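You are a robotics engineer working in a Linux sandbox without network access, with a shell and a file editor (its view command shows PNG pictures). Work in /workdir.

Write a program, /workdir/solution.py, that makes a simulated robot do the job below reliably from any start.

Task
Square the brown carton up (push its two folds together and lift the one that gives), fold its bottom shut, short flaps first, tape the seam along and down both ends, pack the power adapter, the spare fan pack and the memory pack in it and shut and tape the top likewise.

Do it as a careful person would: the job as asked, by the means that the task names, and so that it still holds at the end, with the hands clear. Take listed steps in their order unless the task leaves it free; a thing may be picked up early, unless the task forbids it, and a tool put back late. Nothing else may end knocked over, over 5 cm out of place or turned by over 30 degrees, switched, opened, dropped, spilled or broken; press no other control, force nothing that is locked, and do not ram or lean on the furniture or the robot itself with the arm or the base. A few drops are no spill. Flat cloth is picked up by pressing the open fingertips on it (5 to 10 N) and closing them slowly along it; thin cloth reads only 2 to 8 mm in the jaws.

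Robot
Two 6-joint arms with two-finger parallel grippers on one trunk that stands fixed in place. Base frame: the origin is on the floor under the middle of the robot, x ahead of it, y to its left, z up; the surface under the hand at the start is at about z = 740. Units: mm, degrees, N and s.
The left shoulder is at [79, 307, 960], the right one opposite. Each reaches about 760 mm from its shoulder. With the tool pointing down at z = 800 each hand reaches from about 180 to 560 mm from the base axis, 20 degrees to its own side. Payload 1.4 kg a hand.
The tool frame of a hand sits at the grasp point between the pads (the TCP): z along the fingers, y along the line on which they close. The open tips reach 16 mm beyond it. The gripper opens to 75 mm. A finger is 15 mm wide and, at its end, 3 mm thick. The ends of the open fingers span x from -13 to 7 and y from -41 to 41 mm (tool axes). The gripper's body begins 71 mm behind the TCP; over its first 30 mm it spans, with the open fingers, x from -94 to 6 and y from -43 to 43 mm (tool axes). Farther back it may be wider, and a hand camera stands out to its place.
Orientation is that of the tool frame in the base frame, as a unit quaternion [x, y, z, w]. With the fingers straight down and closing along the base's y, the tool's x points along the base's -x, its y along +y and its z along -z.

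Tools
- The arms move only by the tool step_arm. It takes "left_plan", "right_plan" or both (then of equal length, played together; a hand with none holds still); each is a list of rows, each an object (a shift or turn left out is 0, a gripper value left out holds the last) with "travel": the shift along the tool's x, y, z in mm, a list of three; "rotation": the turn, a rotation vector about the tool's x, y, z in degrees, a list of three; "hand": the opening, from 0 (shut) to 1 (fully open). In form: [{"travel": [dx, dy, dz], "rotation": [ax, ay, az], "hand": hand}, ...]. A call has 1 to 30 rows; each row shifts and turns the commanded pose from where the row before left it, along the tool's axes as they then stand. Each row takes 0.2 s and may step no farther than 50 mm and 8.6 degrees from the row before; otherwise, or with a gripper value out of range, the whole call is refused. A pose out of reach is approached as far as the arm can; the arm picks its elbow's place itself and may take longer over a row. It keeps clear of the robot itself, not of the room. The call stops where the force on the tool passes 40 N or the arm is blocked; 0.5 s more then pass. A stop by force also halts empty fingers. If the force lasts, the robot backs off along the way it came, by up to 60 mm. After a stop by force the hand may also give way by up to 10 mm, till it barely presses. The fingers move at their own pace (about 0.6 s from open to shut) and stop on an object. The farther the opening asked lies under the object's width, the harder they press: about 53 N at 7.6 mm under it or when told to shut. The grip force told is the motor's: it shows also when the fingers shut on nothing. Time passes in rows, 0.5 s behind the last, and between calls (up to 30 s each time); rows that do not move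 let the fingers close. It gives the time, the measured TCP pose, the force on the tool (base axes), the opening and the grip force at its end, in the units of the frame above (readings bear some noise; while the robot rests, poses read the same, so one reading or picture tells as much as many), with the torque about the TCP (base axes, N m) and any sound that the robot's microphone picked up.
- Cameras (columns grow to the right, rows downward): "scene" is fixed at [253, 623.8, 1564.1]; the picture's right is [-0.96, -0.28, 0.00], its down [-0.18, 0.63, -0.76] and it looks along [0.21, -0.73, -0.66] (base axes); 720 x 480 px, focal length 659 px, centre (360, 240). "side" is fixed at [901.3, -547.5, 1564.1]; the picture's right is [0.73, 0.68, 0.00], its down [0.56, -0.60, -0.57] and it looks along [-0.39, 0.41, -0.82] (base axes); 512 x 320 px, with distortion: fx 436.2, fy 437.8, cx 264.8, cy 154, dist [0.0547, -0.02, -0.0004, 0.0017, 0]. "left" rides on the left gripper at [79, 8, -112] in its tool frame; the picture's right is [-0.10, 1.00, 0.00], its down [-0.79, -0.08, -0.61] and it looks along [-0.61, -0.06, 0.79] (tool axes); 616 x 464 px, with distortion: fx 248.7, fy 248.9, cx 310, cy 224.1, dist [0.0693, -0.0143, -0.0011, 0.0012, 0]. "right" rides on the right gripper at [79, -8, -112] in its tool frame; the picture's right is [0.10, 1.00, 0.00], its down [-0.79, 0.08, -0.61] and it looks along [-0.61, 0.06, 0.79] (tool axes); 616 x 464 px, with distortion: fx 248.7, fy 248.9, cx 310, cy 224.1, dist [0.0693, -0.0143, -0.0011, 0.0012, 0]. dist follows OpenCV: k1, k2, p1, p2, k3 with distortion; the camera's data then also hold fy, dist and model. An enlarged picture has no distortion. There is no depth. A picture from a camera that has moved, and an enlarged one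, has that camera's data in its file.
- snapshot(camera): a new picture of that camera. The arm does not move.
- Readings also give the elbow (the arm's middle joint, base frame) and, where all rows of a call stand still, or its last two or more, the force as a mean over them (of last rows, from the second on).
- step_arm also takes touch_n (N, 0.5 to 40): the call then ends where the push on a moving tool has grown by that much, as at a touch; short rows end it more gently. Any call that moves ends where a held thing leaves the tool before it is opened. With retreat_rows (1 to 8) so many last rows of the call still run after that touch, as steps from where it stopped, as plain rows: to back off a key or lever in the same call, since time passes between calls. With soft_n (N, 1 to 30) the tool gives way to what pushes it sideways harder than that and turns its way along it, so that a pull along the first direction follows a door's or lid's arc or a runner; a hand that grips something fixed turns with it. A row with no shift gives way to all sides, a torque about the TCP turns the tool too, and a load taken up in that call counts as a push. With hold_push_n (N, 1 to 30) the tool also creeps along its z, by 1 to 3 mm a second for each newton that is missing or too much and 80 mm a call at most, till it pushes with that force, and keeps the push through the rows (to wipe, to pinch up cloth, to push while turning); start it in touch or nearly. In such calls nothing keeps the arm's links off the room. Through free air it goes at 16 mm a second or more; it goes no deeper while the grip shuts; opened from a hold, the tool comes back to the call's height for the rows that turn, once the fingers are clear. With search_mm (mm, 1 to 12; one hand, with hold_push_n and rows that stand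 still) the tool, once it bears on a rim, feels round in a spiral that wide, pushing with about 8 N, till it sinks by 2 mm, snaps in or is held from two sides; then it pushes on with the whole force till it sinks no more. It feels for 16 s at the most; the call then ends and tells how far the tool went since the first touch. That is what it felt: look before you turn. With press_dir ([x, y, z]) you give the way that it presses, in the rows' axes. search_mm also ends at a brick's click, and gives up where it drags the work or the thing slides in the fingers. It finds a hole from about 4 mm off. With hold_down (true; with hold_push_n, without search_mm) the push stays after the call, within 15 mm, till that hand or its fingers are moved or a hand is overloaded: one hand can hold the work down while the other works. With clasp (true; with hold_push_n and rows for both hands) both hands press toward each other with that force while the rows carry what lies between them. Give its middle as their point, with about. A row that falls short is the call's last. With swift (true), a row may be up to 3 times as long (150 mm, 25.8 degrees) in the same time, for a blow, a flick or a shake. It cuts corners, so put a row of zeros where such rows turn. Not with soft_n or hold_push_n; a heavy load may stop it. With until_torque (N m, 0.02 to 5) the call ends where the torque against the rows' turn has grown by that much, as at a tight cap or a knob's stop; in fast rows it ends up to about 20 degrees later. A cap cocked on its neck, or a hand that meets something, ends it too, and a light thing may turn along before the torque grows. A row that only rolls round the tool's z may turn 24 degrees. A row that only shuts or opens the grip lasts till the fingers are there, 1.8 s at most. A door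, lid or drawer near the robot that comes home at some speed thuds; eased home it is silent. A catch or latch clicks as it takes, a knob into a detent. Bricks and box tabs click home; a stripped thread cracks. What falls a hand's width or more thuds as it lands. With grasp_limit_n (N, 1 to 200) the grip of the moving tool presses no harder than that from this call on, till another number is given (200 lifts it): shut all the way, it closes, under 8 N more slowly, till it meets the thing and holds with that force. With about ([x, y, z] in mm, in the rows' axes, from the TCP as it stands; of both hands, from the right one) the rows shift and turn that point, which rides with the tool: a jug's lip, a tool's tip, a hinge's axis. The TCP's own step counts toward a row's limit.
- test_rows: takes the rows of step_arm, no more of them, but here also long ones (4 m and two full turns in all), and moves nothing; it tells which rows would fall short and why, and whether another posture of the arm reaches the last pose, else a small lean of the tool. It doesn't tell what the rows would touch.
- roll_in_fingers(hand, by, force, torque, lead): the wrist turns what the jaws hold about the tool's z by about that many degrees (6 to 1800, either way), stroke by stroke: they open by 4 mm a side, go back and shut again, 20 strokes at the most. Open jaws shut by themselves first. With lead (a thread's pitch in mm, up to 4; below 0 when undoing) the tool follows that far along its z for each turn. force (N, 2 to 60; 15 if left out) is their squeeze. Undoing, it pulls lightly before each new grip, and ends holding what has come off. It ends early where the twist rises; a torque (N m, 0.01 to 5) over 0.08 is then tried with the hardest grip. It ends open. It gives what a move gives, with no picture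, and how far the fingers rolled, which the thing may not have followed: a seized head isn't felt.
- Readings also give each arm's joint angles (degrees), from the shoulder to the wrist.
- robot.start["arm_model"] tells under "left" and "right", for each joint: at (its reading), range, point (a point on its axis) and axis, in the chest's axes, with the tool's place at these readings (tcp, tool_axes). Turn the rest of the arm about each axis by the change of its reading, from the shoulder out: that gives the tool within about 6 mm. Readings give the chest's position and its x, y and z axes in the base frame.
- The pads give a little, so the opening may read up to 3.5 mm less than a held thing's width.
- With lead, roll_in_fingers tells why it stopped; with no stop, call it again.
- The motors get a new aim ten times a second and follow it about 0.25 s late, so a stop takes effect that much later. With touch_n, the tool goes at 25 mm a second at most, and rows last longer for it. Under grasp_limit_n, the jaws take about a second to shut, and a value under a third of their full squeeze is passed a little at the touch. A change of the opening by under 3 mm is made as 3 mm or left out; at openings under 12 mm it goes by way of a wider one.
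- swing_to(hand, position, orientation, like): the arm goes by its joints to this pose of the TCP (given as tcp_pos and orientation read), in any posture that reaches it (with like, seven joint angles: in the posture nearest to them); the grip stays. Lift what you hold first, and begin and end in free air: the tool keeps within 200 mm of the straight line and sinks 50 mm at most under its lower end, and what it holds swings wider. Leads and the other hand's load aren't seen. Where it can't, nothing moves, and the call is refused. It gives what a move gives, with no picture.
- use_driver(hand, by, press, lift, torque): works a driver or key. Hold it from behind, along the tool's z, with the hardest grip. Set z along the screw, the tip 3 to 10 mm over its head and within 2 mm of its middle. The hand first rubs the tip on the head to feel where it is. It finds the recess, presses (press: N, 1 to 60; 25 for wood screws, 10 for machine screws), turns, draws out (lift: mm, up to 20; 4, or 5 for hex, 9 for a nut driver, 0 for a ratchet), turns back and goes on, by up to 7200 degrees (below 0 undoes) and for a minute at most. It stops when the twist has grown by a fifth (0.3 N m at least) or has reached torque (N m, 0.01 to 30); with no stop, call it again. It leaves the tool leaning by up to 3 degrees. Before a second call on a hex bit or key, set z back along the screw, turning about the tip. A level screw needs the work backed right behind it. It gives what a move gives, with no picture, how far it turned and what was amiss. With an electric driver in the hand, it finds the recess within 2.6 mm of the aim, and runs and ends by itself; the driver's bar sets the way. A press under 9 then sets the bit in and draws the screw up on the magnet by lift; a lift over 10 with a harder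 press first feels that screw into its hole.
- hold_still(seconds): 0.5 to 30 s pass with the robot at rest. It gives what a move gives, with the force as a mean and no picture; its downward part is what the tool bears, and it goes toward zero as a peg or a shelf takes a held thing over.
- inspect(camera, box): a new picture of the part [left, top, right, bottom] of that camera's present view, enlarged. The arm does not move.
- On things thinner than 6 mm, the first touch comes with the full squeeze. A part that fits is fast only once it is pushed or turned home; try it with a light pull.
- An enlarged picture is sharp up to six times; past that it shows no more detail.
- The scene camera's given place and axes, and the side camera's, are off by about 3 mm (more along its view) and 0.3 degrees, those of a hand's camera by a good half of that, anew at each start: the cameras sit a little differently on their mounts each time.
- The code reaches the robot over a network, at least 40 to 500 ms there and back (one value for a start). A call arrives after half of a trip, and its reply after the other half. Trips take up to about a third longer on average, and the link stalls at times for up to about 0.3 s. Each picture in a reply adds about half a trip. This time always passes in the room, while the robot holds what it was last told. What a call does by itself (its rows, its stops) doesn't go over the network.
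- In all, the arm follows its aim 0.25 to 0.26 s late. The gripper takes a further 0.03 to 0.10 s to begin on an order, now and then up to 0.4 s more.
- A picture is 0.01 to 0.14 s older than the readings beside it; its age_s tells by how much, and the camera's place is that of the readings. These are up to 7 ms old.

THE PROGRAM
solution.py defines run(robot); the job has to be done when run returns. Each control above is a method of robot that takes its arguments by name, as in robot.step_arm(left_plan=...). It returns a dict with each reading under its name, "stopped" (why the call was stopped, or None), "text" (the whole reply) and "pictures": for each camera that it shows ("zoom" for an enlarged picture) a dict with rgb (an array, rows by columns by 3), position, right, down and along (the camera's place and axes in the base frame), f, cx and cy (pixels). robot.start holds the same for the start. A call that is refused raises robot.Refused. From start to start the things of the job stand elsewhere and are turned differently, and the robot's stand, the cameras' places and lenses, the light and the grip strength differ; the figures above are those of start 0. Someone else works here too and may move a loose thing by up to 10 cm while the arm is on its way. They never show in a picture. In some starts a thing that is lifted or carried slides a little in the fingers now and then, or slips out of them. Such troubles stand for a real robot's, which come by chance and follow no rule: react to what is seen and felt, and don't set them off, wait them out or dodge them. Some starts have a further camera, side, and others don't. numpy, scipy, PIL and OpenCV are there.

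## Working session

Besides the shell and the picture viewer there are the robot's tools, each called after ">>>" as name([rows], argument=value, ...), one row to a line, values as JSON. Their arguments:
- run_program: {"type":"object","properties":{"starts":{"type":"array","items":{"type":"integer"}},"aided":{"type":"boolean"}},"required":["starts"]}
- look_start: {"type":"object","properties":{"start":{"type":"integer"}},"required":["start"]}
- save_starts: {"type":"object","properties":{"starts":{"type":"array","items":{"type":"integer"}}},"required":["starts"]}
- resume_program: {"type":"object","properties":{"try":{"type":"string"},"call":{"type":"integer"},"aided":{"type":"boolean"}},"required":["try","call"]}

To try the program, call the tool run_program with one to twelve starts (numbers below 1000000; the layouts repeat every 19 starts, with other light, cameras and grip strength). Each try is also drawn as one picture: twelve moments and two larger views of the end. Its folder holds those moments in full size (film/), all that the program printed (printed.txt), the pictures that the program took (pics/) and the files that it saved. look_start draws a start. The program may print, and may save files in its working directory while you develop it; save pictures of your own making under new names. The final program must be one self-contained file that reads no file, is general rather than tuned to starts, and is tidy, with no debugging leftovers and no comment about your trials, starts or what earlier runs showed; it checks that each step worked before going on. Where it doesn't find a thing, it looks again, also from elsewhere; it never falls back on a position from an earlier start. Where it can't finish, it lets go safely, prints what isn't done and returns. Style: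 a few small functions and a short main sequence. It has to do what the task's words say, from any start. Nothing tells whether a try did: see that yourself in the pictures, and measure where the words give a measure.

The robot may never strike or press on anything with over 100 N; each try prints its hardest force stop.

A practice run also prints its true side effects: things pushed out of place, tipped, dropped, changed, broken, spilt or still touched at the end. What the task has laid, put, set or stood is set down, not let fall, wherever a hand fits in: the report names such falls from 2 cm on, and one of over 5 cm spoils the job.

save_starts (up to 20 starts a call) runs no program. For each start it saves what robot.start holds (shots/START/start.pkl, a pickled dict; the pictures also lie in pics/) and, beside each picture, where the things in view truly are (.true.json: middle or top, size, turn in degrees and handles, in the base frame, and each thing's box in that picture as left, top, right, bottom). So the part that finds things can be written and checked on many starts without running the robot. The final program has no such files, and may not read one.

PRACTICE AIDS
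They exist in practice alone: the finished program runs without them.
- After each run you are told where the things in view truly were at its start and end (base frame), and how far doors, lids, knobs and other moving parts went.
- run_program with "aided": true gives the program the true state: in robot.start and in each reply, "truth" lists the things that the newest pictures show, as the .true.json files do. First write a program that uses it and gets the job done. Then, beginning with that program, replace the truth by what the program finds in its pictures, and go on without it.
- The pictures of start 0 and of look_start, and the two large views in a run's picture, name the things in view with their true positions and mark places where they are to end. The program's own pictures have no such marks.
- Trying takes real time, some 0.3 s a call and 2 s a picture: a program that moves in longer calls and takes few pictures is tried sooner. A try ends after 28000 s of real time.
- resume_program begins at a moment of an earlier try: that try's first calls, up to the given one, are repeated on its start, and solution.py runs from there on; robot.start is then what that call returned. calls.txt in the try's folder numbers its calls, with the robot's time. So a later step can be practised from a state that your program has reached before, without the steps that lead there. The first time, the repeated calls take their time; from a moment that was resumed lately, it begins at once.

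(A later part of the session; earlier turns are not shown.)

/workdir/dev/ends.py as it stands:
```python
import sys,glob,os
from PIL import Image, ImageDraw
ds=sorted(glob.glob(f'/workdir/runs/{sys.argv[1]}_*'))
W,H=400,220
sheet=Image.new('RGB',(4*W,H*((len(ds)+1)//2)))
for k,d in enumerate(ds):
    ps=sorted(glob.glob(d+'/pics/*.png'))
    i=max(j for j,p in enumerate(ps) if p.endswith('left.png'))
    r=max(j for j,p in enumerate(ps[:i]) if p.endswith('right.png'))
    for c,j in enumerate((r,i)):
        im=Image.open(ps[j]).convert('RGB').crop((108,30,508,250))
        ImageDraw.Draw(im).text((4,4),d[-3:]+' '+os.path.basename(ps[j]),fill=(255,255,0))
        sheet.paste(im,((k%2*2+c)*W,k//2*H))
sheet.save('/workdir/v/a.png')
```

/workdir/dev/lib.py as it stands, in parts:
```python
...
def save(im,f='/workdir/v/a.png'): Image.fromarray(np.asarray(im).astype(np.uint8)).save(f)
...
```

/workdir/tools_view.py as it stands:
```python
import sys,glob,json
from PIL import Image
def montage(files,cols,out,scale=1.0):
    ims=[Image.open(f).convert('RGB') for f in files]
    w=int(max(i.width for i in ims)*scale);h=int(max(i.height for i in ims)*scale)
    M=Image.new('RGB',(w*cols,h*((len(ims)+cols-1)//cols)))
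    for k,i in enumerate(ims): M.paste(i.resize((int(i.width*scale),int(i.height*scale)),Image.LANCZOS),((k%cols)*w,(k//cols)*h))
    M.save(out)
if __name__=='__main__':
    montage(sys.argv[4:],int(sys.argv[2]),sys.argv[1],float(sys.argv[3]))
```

```bash
cd /workdir && cmp solution.py dev/solution_122.py && echo same && python3 dev/ends.py 122 && ls -la v/a.png && wc solution.py
```

```text
same
-rw-r--r-- 1 agent agent 2901097 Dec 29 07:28 v/a.png
 2024 12575 96560 solution.py
```

View /workdir/v/a.png

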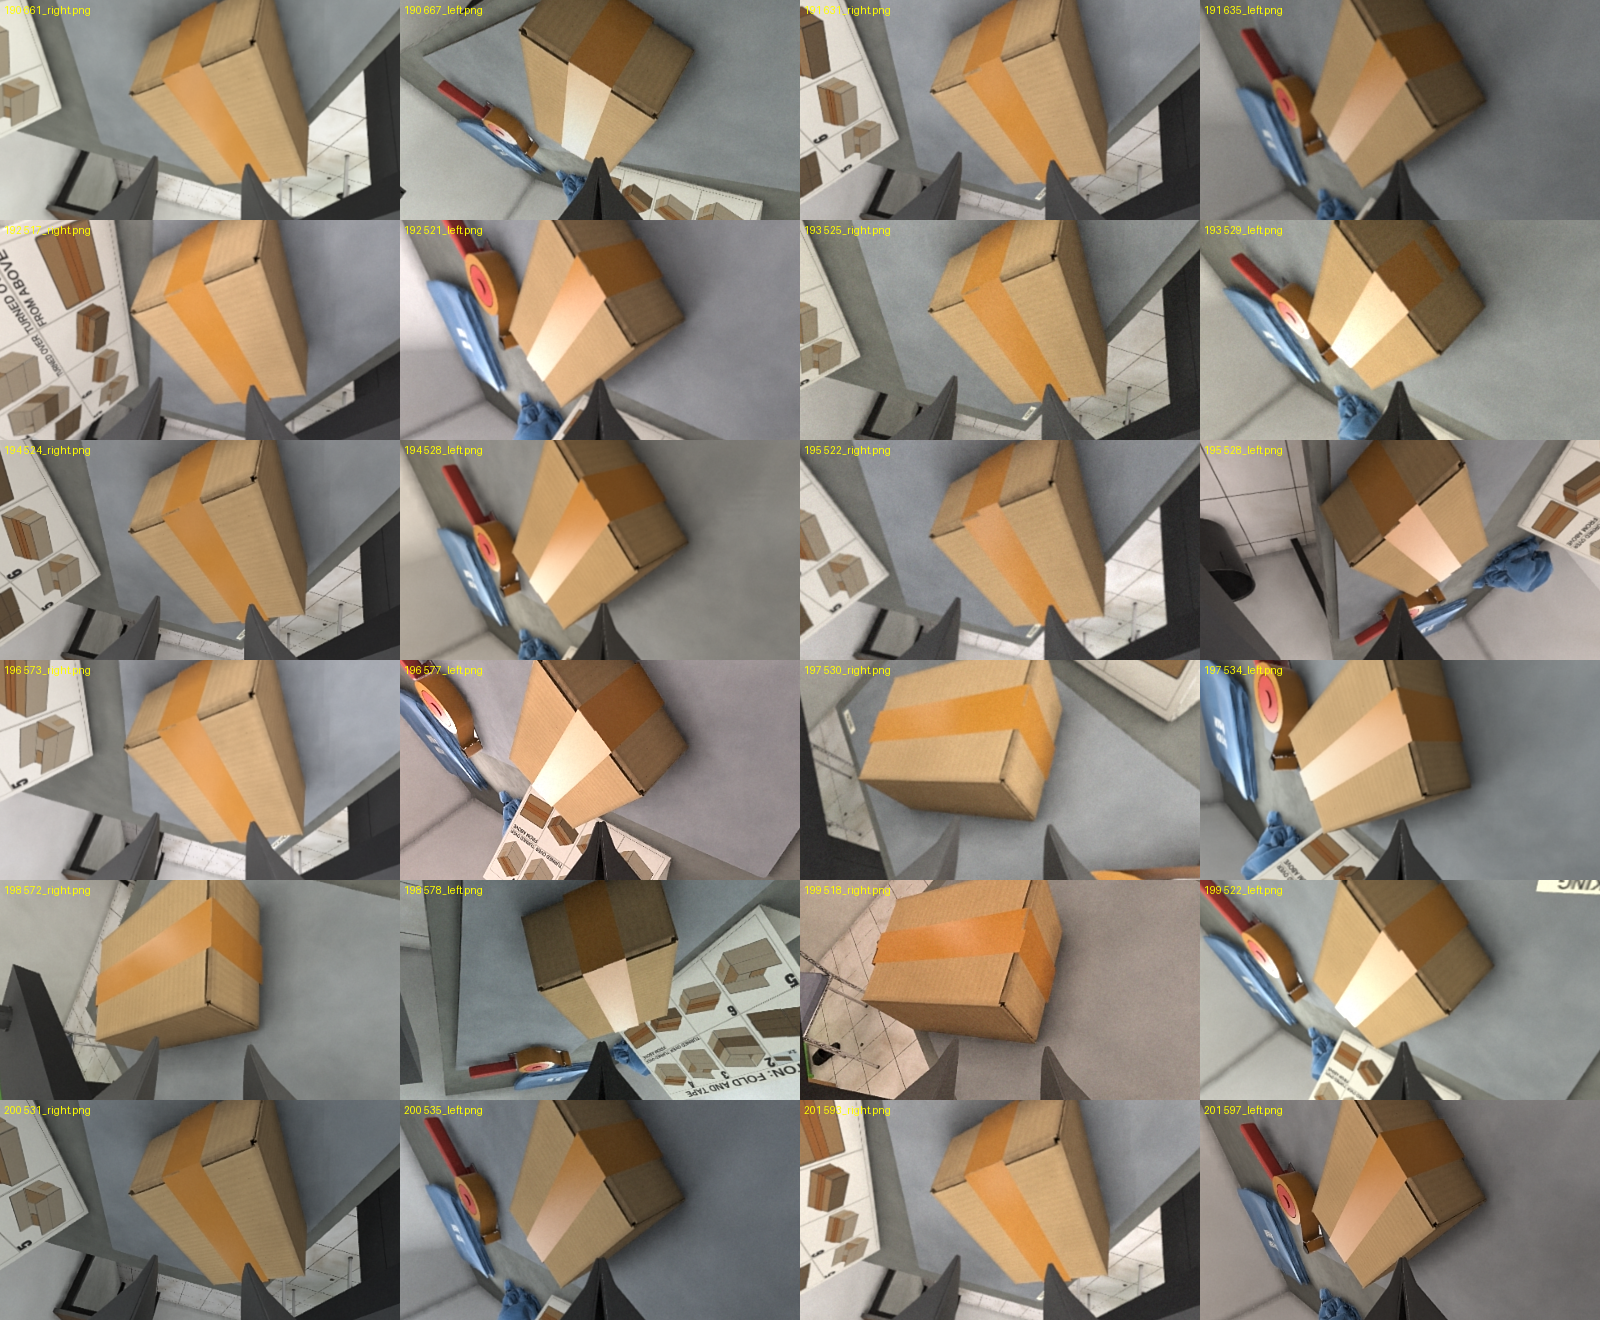

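```bash
cd /workdir && cat rep.sh; cat pics.sh; ls -d */ | head -30; d=$(ls -d */*122* 2>/dev/null | head); echo $d; ./rep.sh 122 2>/dev/null | head -80
```

```text
#!/bin/bash
# rep.sh [run]: short report of all tries of a run
cd /workdir; r=${1:-$(ls runs | tail -1 | cut -d_ -f1)}
for d in runs/${r}_start*; do echo "== ${d#runs/} $(grep CHECKPOINT $d/log.txt | tail -1) | $(grep STATE $d/log.txt | tail -1)"
grep -E "TROUBLE|MOVED|Error|CHECKPOINT" $d/log.txt | awk '/CHECKPOINT/{c=$2;next}{print "   after " c ": " $0}' | cut -c1-190 | uniq -c | head -${N:-5}; done
#!/bin/bash
# pics.sh start cols scale n1 n2 ...: montage of pictures of the newest try of that start
cd /workdir; d=$(ls -d runs/*start$1 | tail -1); c=$2; s=$3; shift 3; f=""
for n in "$@"; do f="$f $d/s$(printf %03d $n).jpg"; done
python3 tools_view.py v/a.png $c $s $f
dev/
pics/
runs/
shots/
src/
start0/
v/
dev/solution_122.py runs/102_start122 runs/122_start190 runs/122_start191 runs/122_start192 runs/122_start193 runs/122_start194 runs/122_start195 runs/122_start196 runs/122_start197
== 122_start190  | 
== 122_start191  | 
== 122_start192  | 
== 122_start193  | 
== 122_start194  | 
== 122_start195  | 
== 122_start196  | 
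== 122_start197  | 
== 122_start198  | 
== 122_start199  | 
== 122_start200  | 
== 122_start201  | 
```

```bash
cd /workdir && ls runs/122_start194 runs/122_start194/film; ls runs/122_start194/pics | grep -v json | tr '\n' ' '; echo; cat runs/122_start194/printed.txt; for s in 190 191 196 198 201; do echo "== $s"; cat runs/122_start$s/printed.txt; done
```

```text
runs/122_start194:
calls.txt
film
film.png
pics
printed.txt
solution.py

runs/122_start194/film:
00_0s.png
01_44s.png
02_111s.png
03_179s.png
04_305s.png
05_427s.png
06_562s.png
07_645s.png
08_762s.png
09_837s.png
10_1039s.png
11_1115s.png
000_left.png 000_right.png 000_scene.png 000_side.png 001_scene.png 007_scene.png 009_right.png 012_right.png 014_right.png 017_right.png 019_right.png 025_left.png 028_left.png 030_left.png 033_left.png 035_left.png 038_left.png 040_left.png 046_scene.png 047_left.png 065_left.png 068_scene.png 069_left.png 087_left.png 091_scene.png 092_left.png 093_right.png 109_left.png 113_scene.png 114_left.png 121_left.png 128_left.png 130_left.png 135_scene.png 136_right.png 144_left.png 149_scene.png 150_right.png 155_scene.png 156_right.png 158_right.png 160_scene.png 161_right.png 173_scene.png 174_right.png 179_left.png 182_scene.png 183_right.png 203_left.png 208_right.png 210_scene.png 211_right.png 222_right.png 226_scene.png 227_right.png 237_scene.png 238_left.png 239_right.png 240_right.png 292_left.png 294_right.png 298_left.png 303_left.png 306_scene.png 307_left.png 308_right.png 315_left.png 317_left.png 318_scene.png 320_left.png 322_scene.png 323_left.png 328_left.png 334_left.png 336_left.png 338_left.png 341_scene.png 342_left.png 344_left.png 352_scene.png 353_left.png 360_left.png 362_left.png 364_scene.png 365_left.png 373_scene.png 374_left.png 381_left.png 383_left.png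 385_scene.png 386_left.png 394_scene.png 395_left.png 402_left.png 406_scene.png 407_right.png 412_scene.png 413_right.png 424_scene.png 425_right.png 430_left.png 432_scene.png 433_right.png 452_left.png 456_right.png 459_scene.png 460_right.png 469_scene.png 470_left.png 471_right.png 472_right.png 522_left.png 524_right.png 528_left.png 532_right.png 534_scene.png 535_right.png 546_right.png 
The carton is packed and taped.
== 190
Trouble: the power adapter slipped out of the left hand.
Trouble: the tape gun slipped out of the right hand.
The carton is packed and taped.
== 191
Trouble: the tape gun slipped out of the right hand.
Trouble: the tape gun slipped out of the right hand.
The carton is packed and taped.
== 196
Trouble: the fan pack slipped out of the left hand.
Trouble: the power adapter lies where it cannot be gripped.
The carton is packed and taped.
== 198
Trouble: a move was stopped: out of reach.
The carton is packed and taped.
== 201
Trouble: a move was stopped: out of reach.
Trouble: the memory pack is not gripped.
The carton is packed and taped.
```

```bash
cd /workdir && python3 - <<'E'
from PIL import Image, ImageDraw
d='runs/122_start194/'
fs=['pics/000_scene.png','pics/318_scene.png','pics/341_scene.png','pics/353_left.png','pics/364_scene.png','pics/374_left.png','pics/385_scene.png','pics/395_left.png','pics/534_scene.png']
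W,H=600,420
im=Image.new('RGB',(W*3,H*3))
for i,f in enumerate(fs):
    a=Image.open(d+f).convert('RGB').resize((W,H)); ImageDraw.Draw(a).text((4,4),f,fill=(255,255,0)); im.paste(a,(i%3*W,i//3*H))
im.save('v/b.png')
E
```

```text
(no output)
```

View /workdir/v/b.png

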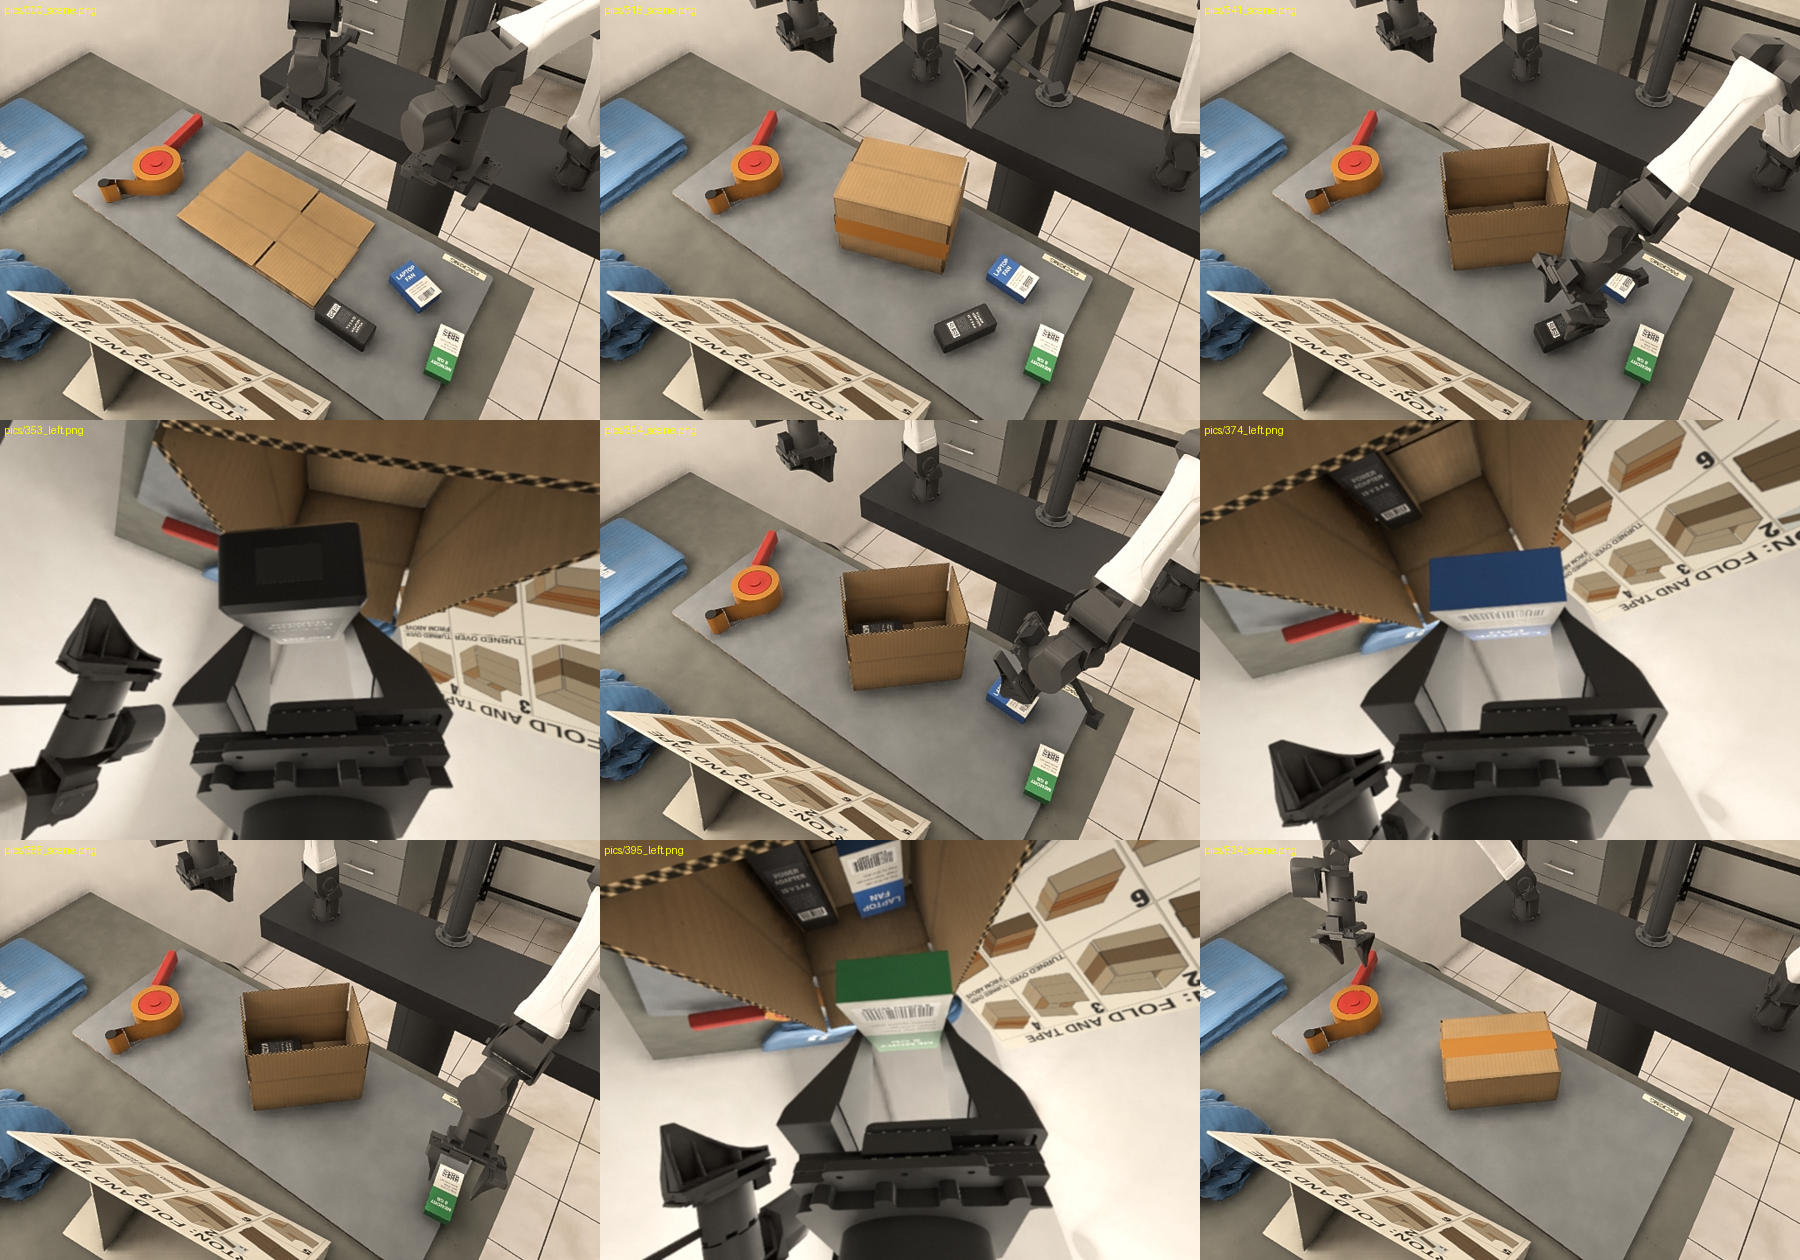

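```bash
cd /workdir && cmp solution.py runs/122_start194/solution.py && echo "identical to the tried file"; python3 -m py_compile solution.py && echo compiles; grep -nE "\bopen\(|pickle|imwrite|imread|\.save\(|truth|aided|debug|DEBUG|TODO|CHECKPOINT|start [0-9]|earlier run|trial" solution.py; grep -n "^import\|^from" solution.py; grep -n "print(" solution.py; sed -n 1,30p solution.py; tail -60 solution.py
```

```text
identical to the tried file
compiles
6:import collections
7:import contextlib
8:import heapq
9:import itertools
10:import math
11:import re
13:import cv2
14:import numpy as np
15:from scipy.spatial.distance import cdist
16:from scipy.spatial.transform import Rotation
2006:            print(f'Trouble: {trouble}.')
2024:    print('Not done: ' + ', '.join(step[0] for step in left_to_do) + '.' if left_to_do else 'The carton is packed and taped.')
"""Squares a flat carton up, shuts and tapes its bottom, packs three things in it, and shuts and tapes its top.

Lengths are in mm, angles in degrees, forces in N. A pose is a 4 x 4 matrix in the base frame.
The carton's frame has X along the seam toward the robot's left, Y toward the front wall and Z toward the flaps in work.
"""
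import collections
import contextlib
import heapq
import itertools
import math
import re

import cv2
import numpy as np
from scipy.spatial.distance import cdist
from scipy.spatial.transform import Rotation


class Trouble(Exception):
    """A step did not work."""


# ---------------------------------------------------------------- geometry

X, Y, Z = np.eye(3)
CORNERS = np.array(list(itertools.product((-1.0, 1.0), repeat=3)))


def sin(degrees):
    return np.sin(np.radians(degrees))
            return
    raise Trouble('the tape gun is not back in its place')


# ---------------------------------------------------------------- the job

def draw_back(arm):
    """Set down what a hand holds, and lift the hand clear."""
    aboves = [arm.eased(raised(backed(arm.place, back), 60), margin=4) for back in (25, 0)]
    above = max(aboves, key=lambda T: min(arm.clearance(arm.joints(T), boxes=arm.cell.obstacles()[1:3]), 10))
    if arm.pressing:
        arm.lift_off(above)
    elif arm.held is arm.cell.carton:
        set_down(arm, station(arm.cell))
    elif arm.held:
        arm.move(above, step=12)
        put_back(arm)
    else:
        if arm.cell.last[arm.name + '_grip_force'] > 5 and arm.width > 1.5:
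            arm.stay(4, arm.width + 30)
        arm.move(above, step=12)


def withdraw(cell):
    """Bring both hands to rest, empty."""
    for action, arm in itertools.product((draw_back, rest), (cell.left, cell.right)):
        for _ in range(3):
            with contextlib.suppress(Trouble):
                action(arm)
                break


def attempt(cell, step, *arguments, tries=7):
    """Do a step; after trouble draw back, look at the carton and take the step up again. Tells whether it was done."""
    for count in range(tries):
        try:
            if count and step is not survey:
                look_at_flaps(cell)
            step(cell, *arguments)
            return True
        except Trouble as trouble:
            print(f'Trouble: {trouble}.')
            withdraw(cell)
    return False


STEPS = [('find the things', survey), ('make room', make_room), ('square the carton up', set_up),
         ('fold its bottom shut', shut_flaps), ('tape its bottom', tape), ('turn it over', turn_over),
         *[(f'pack the {name}', pack_in, name) for name in BERTHS],
         ('fold its top shut', shut_flaps), ('tape its top', tape)]


def run(robot):
    cell, left_to_do = Cell(robot), list(STEPS)
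    while left_to_do and attempt(cell, *left_to_do[0][1:]):
        left_to_do.pop(0)
    if cell.gun_home is not None and not attempt(cell, return_gun):
        left_to_do.append(('put the tape gun back',))
    withdraw(cell)
    print('Not done: ' + ', '.join(step[0] for step in left_to_do) + '.' if left_to_do else 'The carton is packed and taped.')
```

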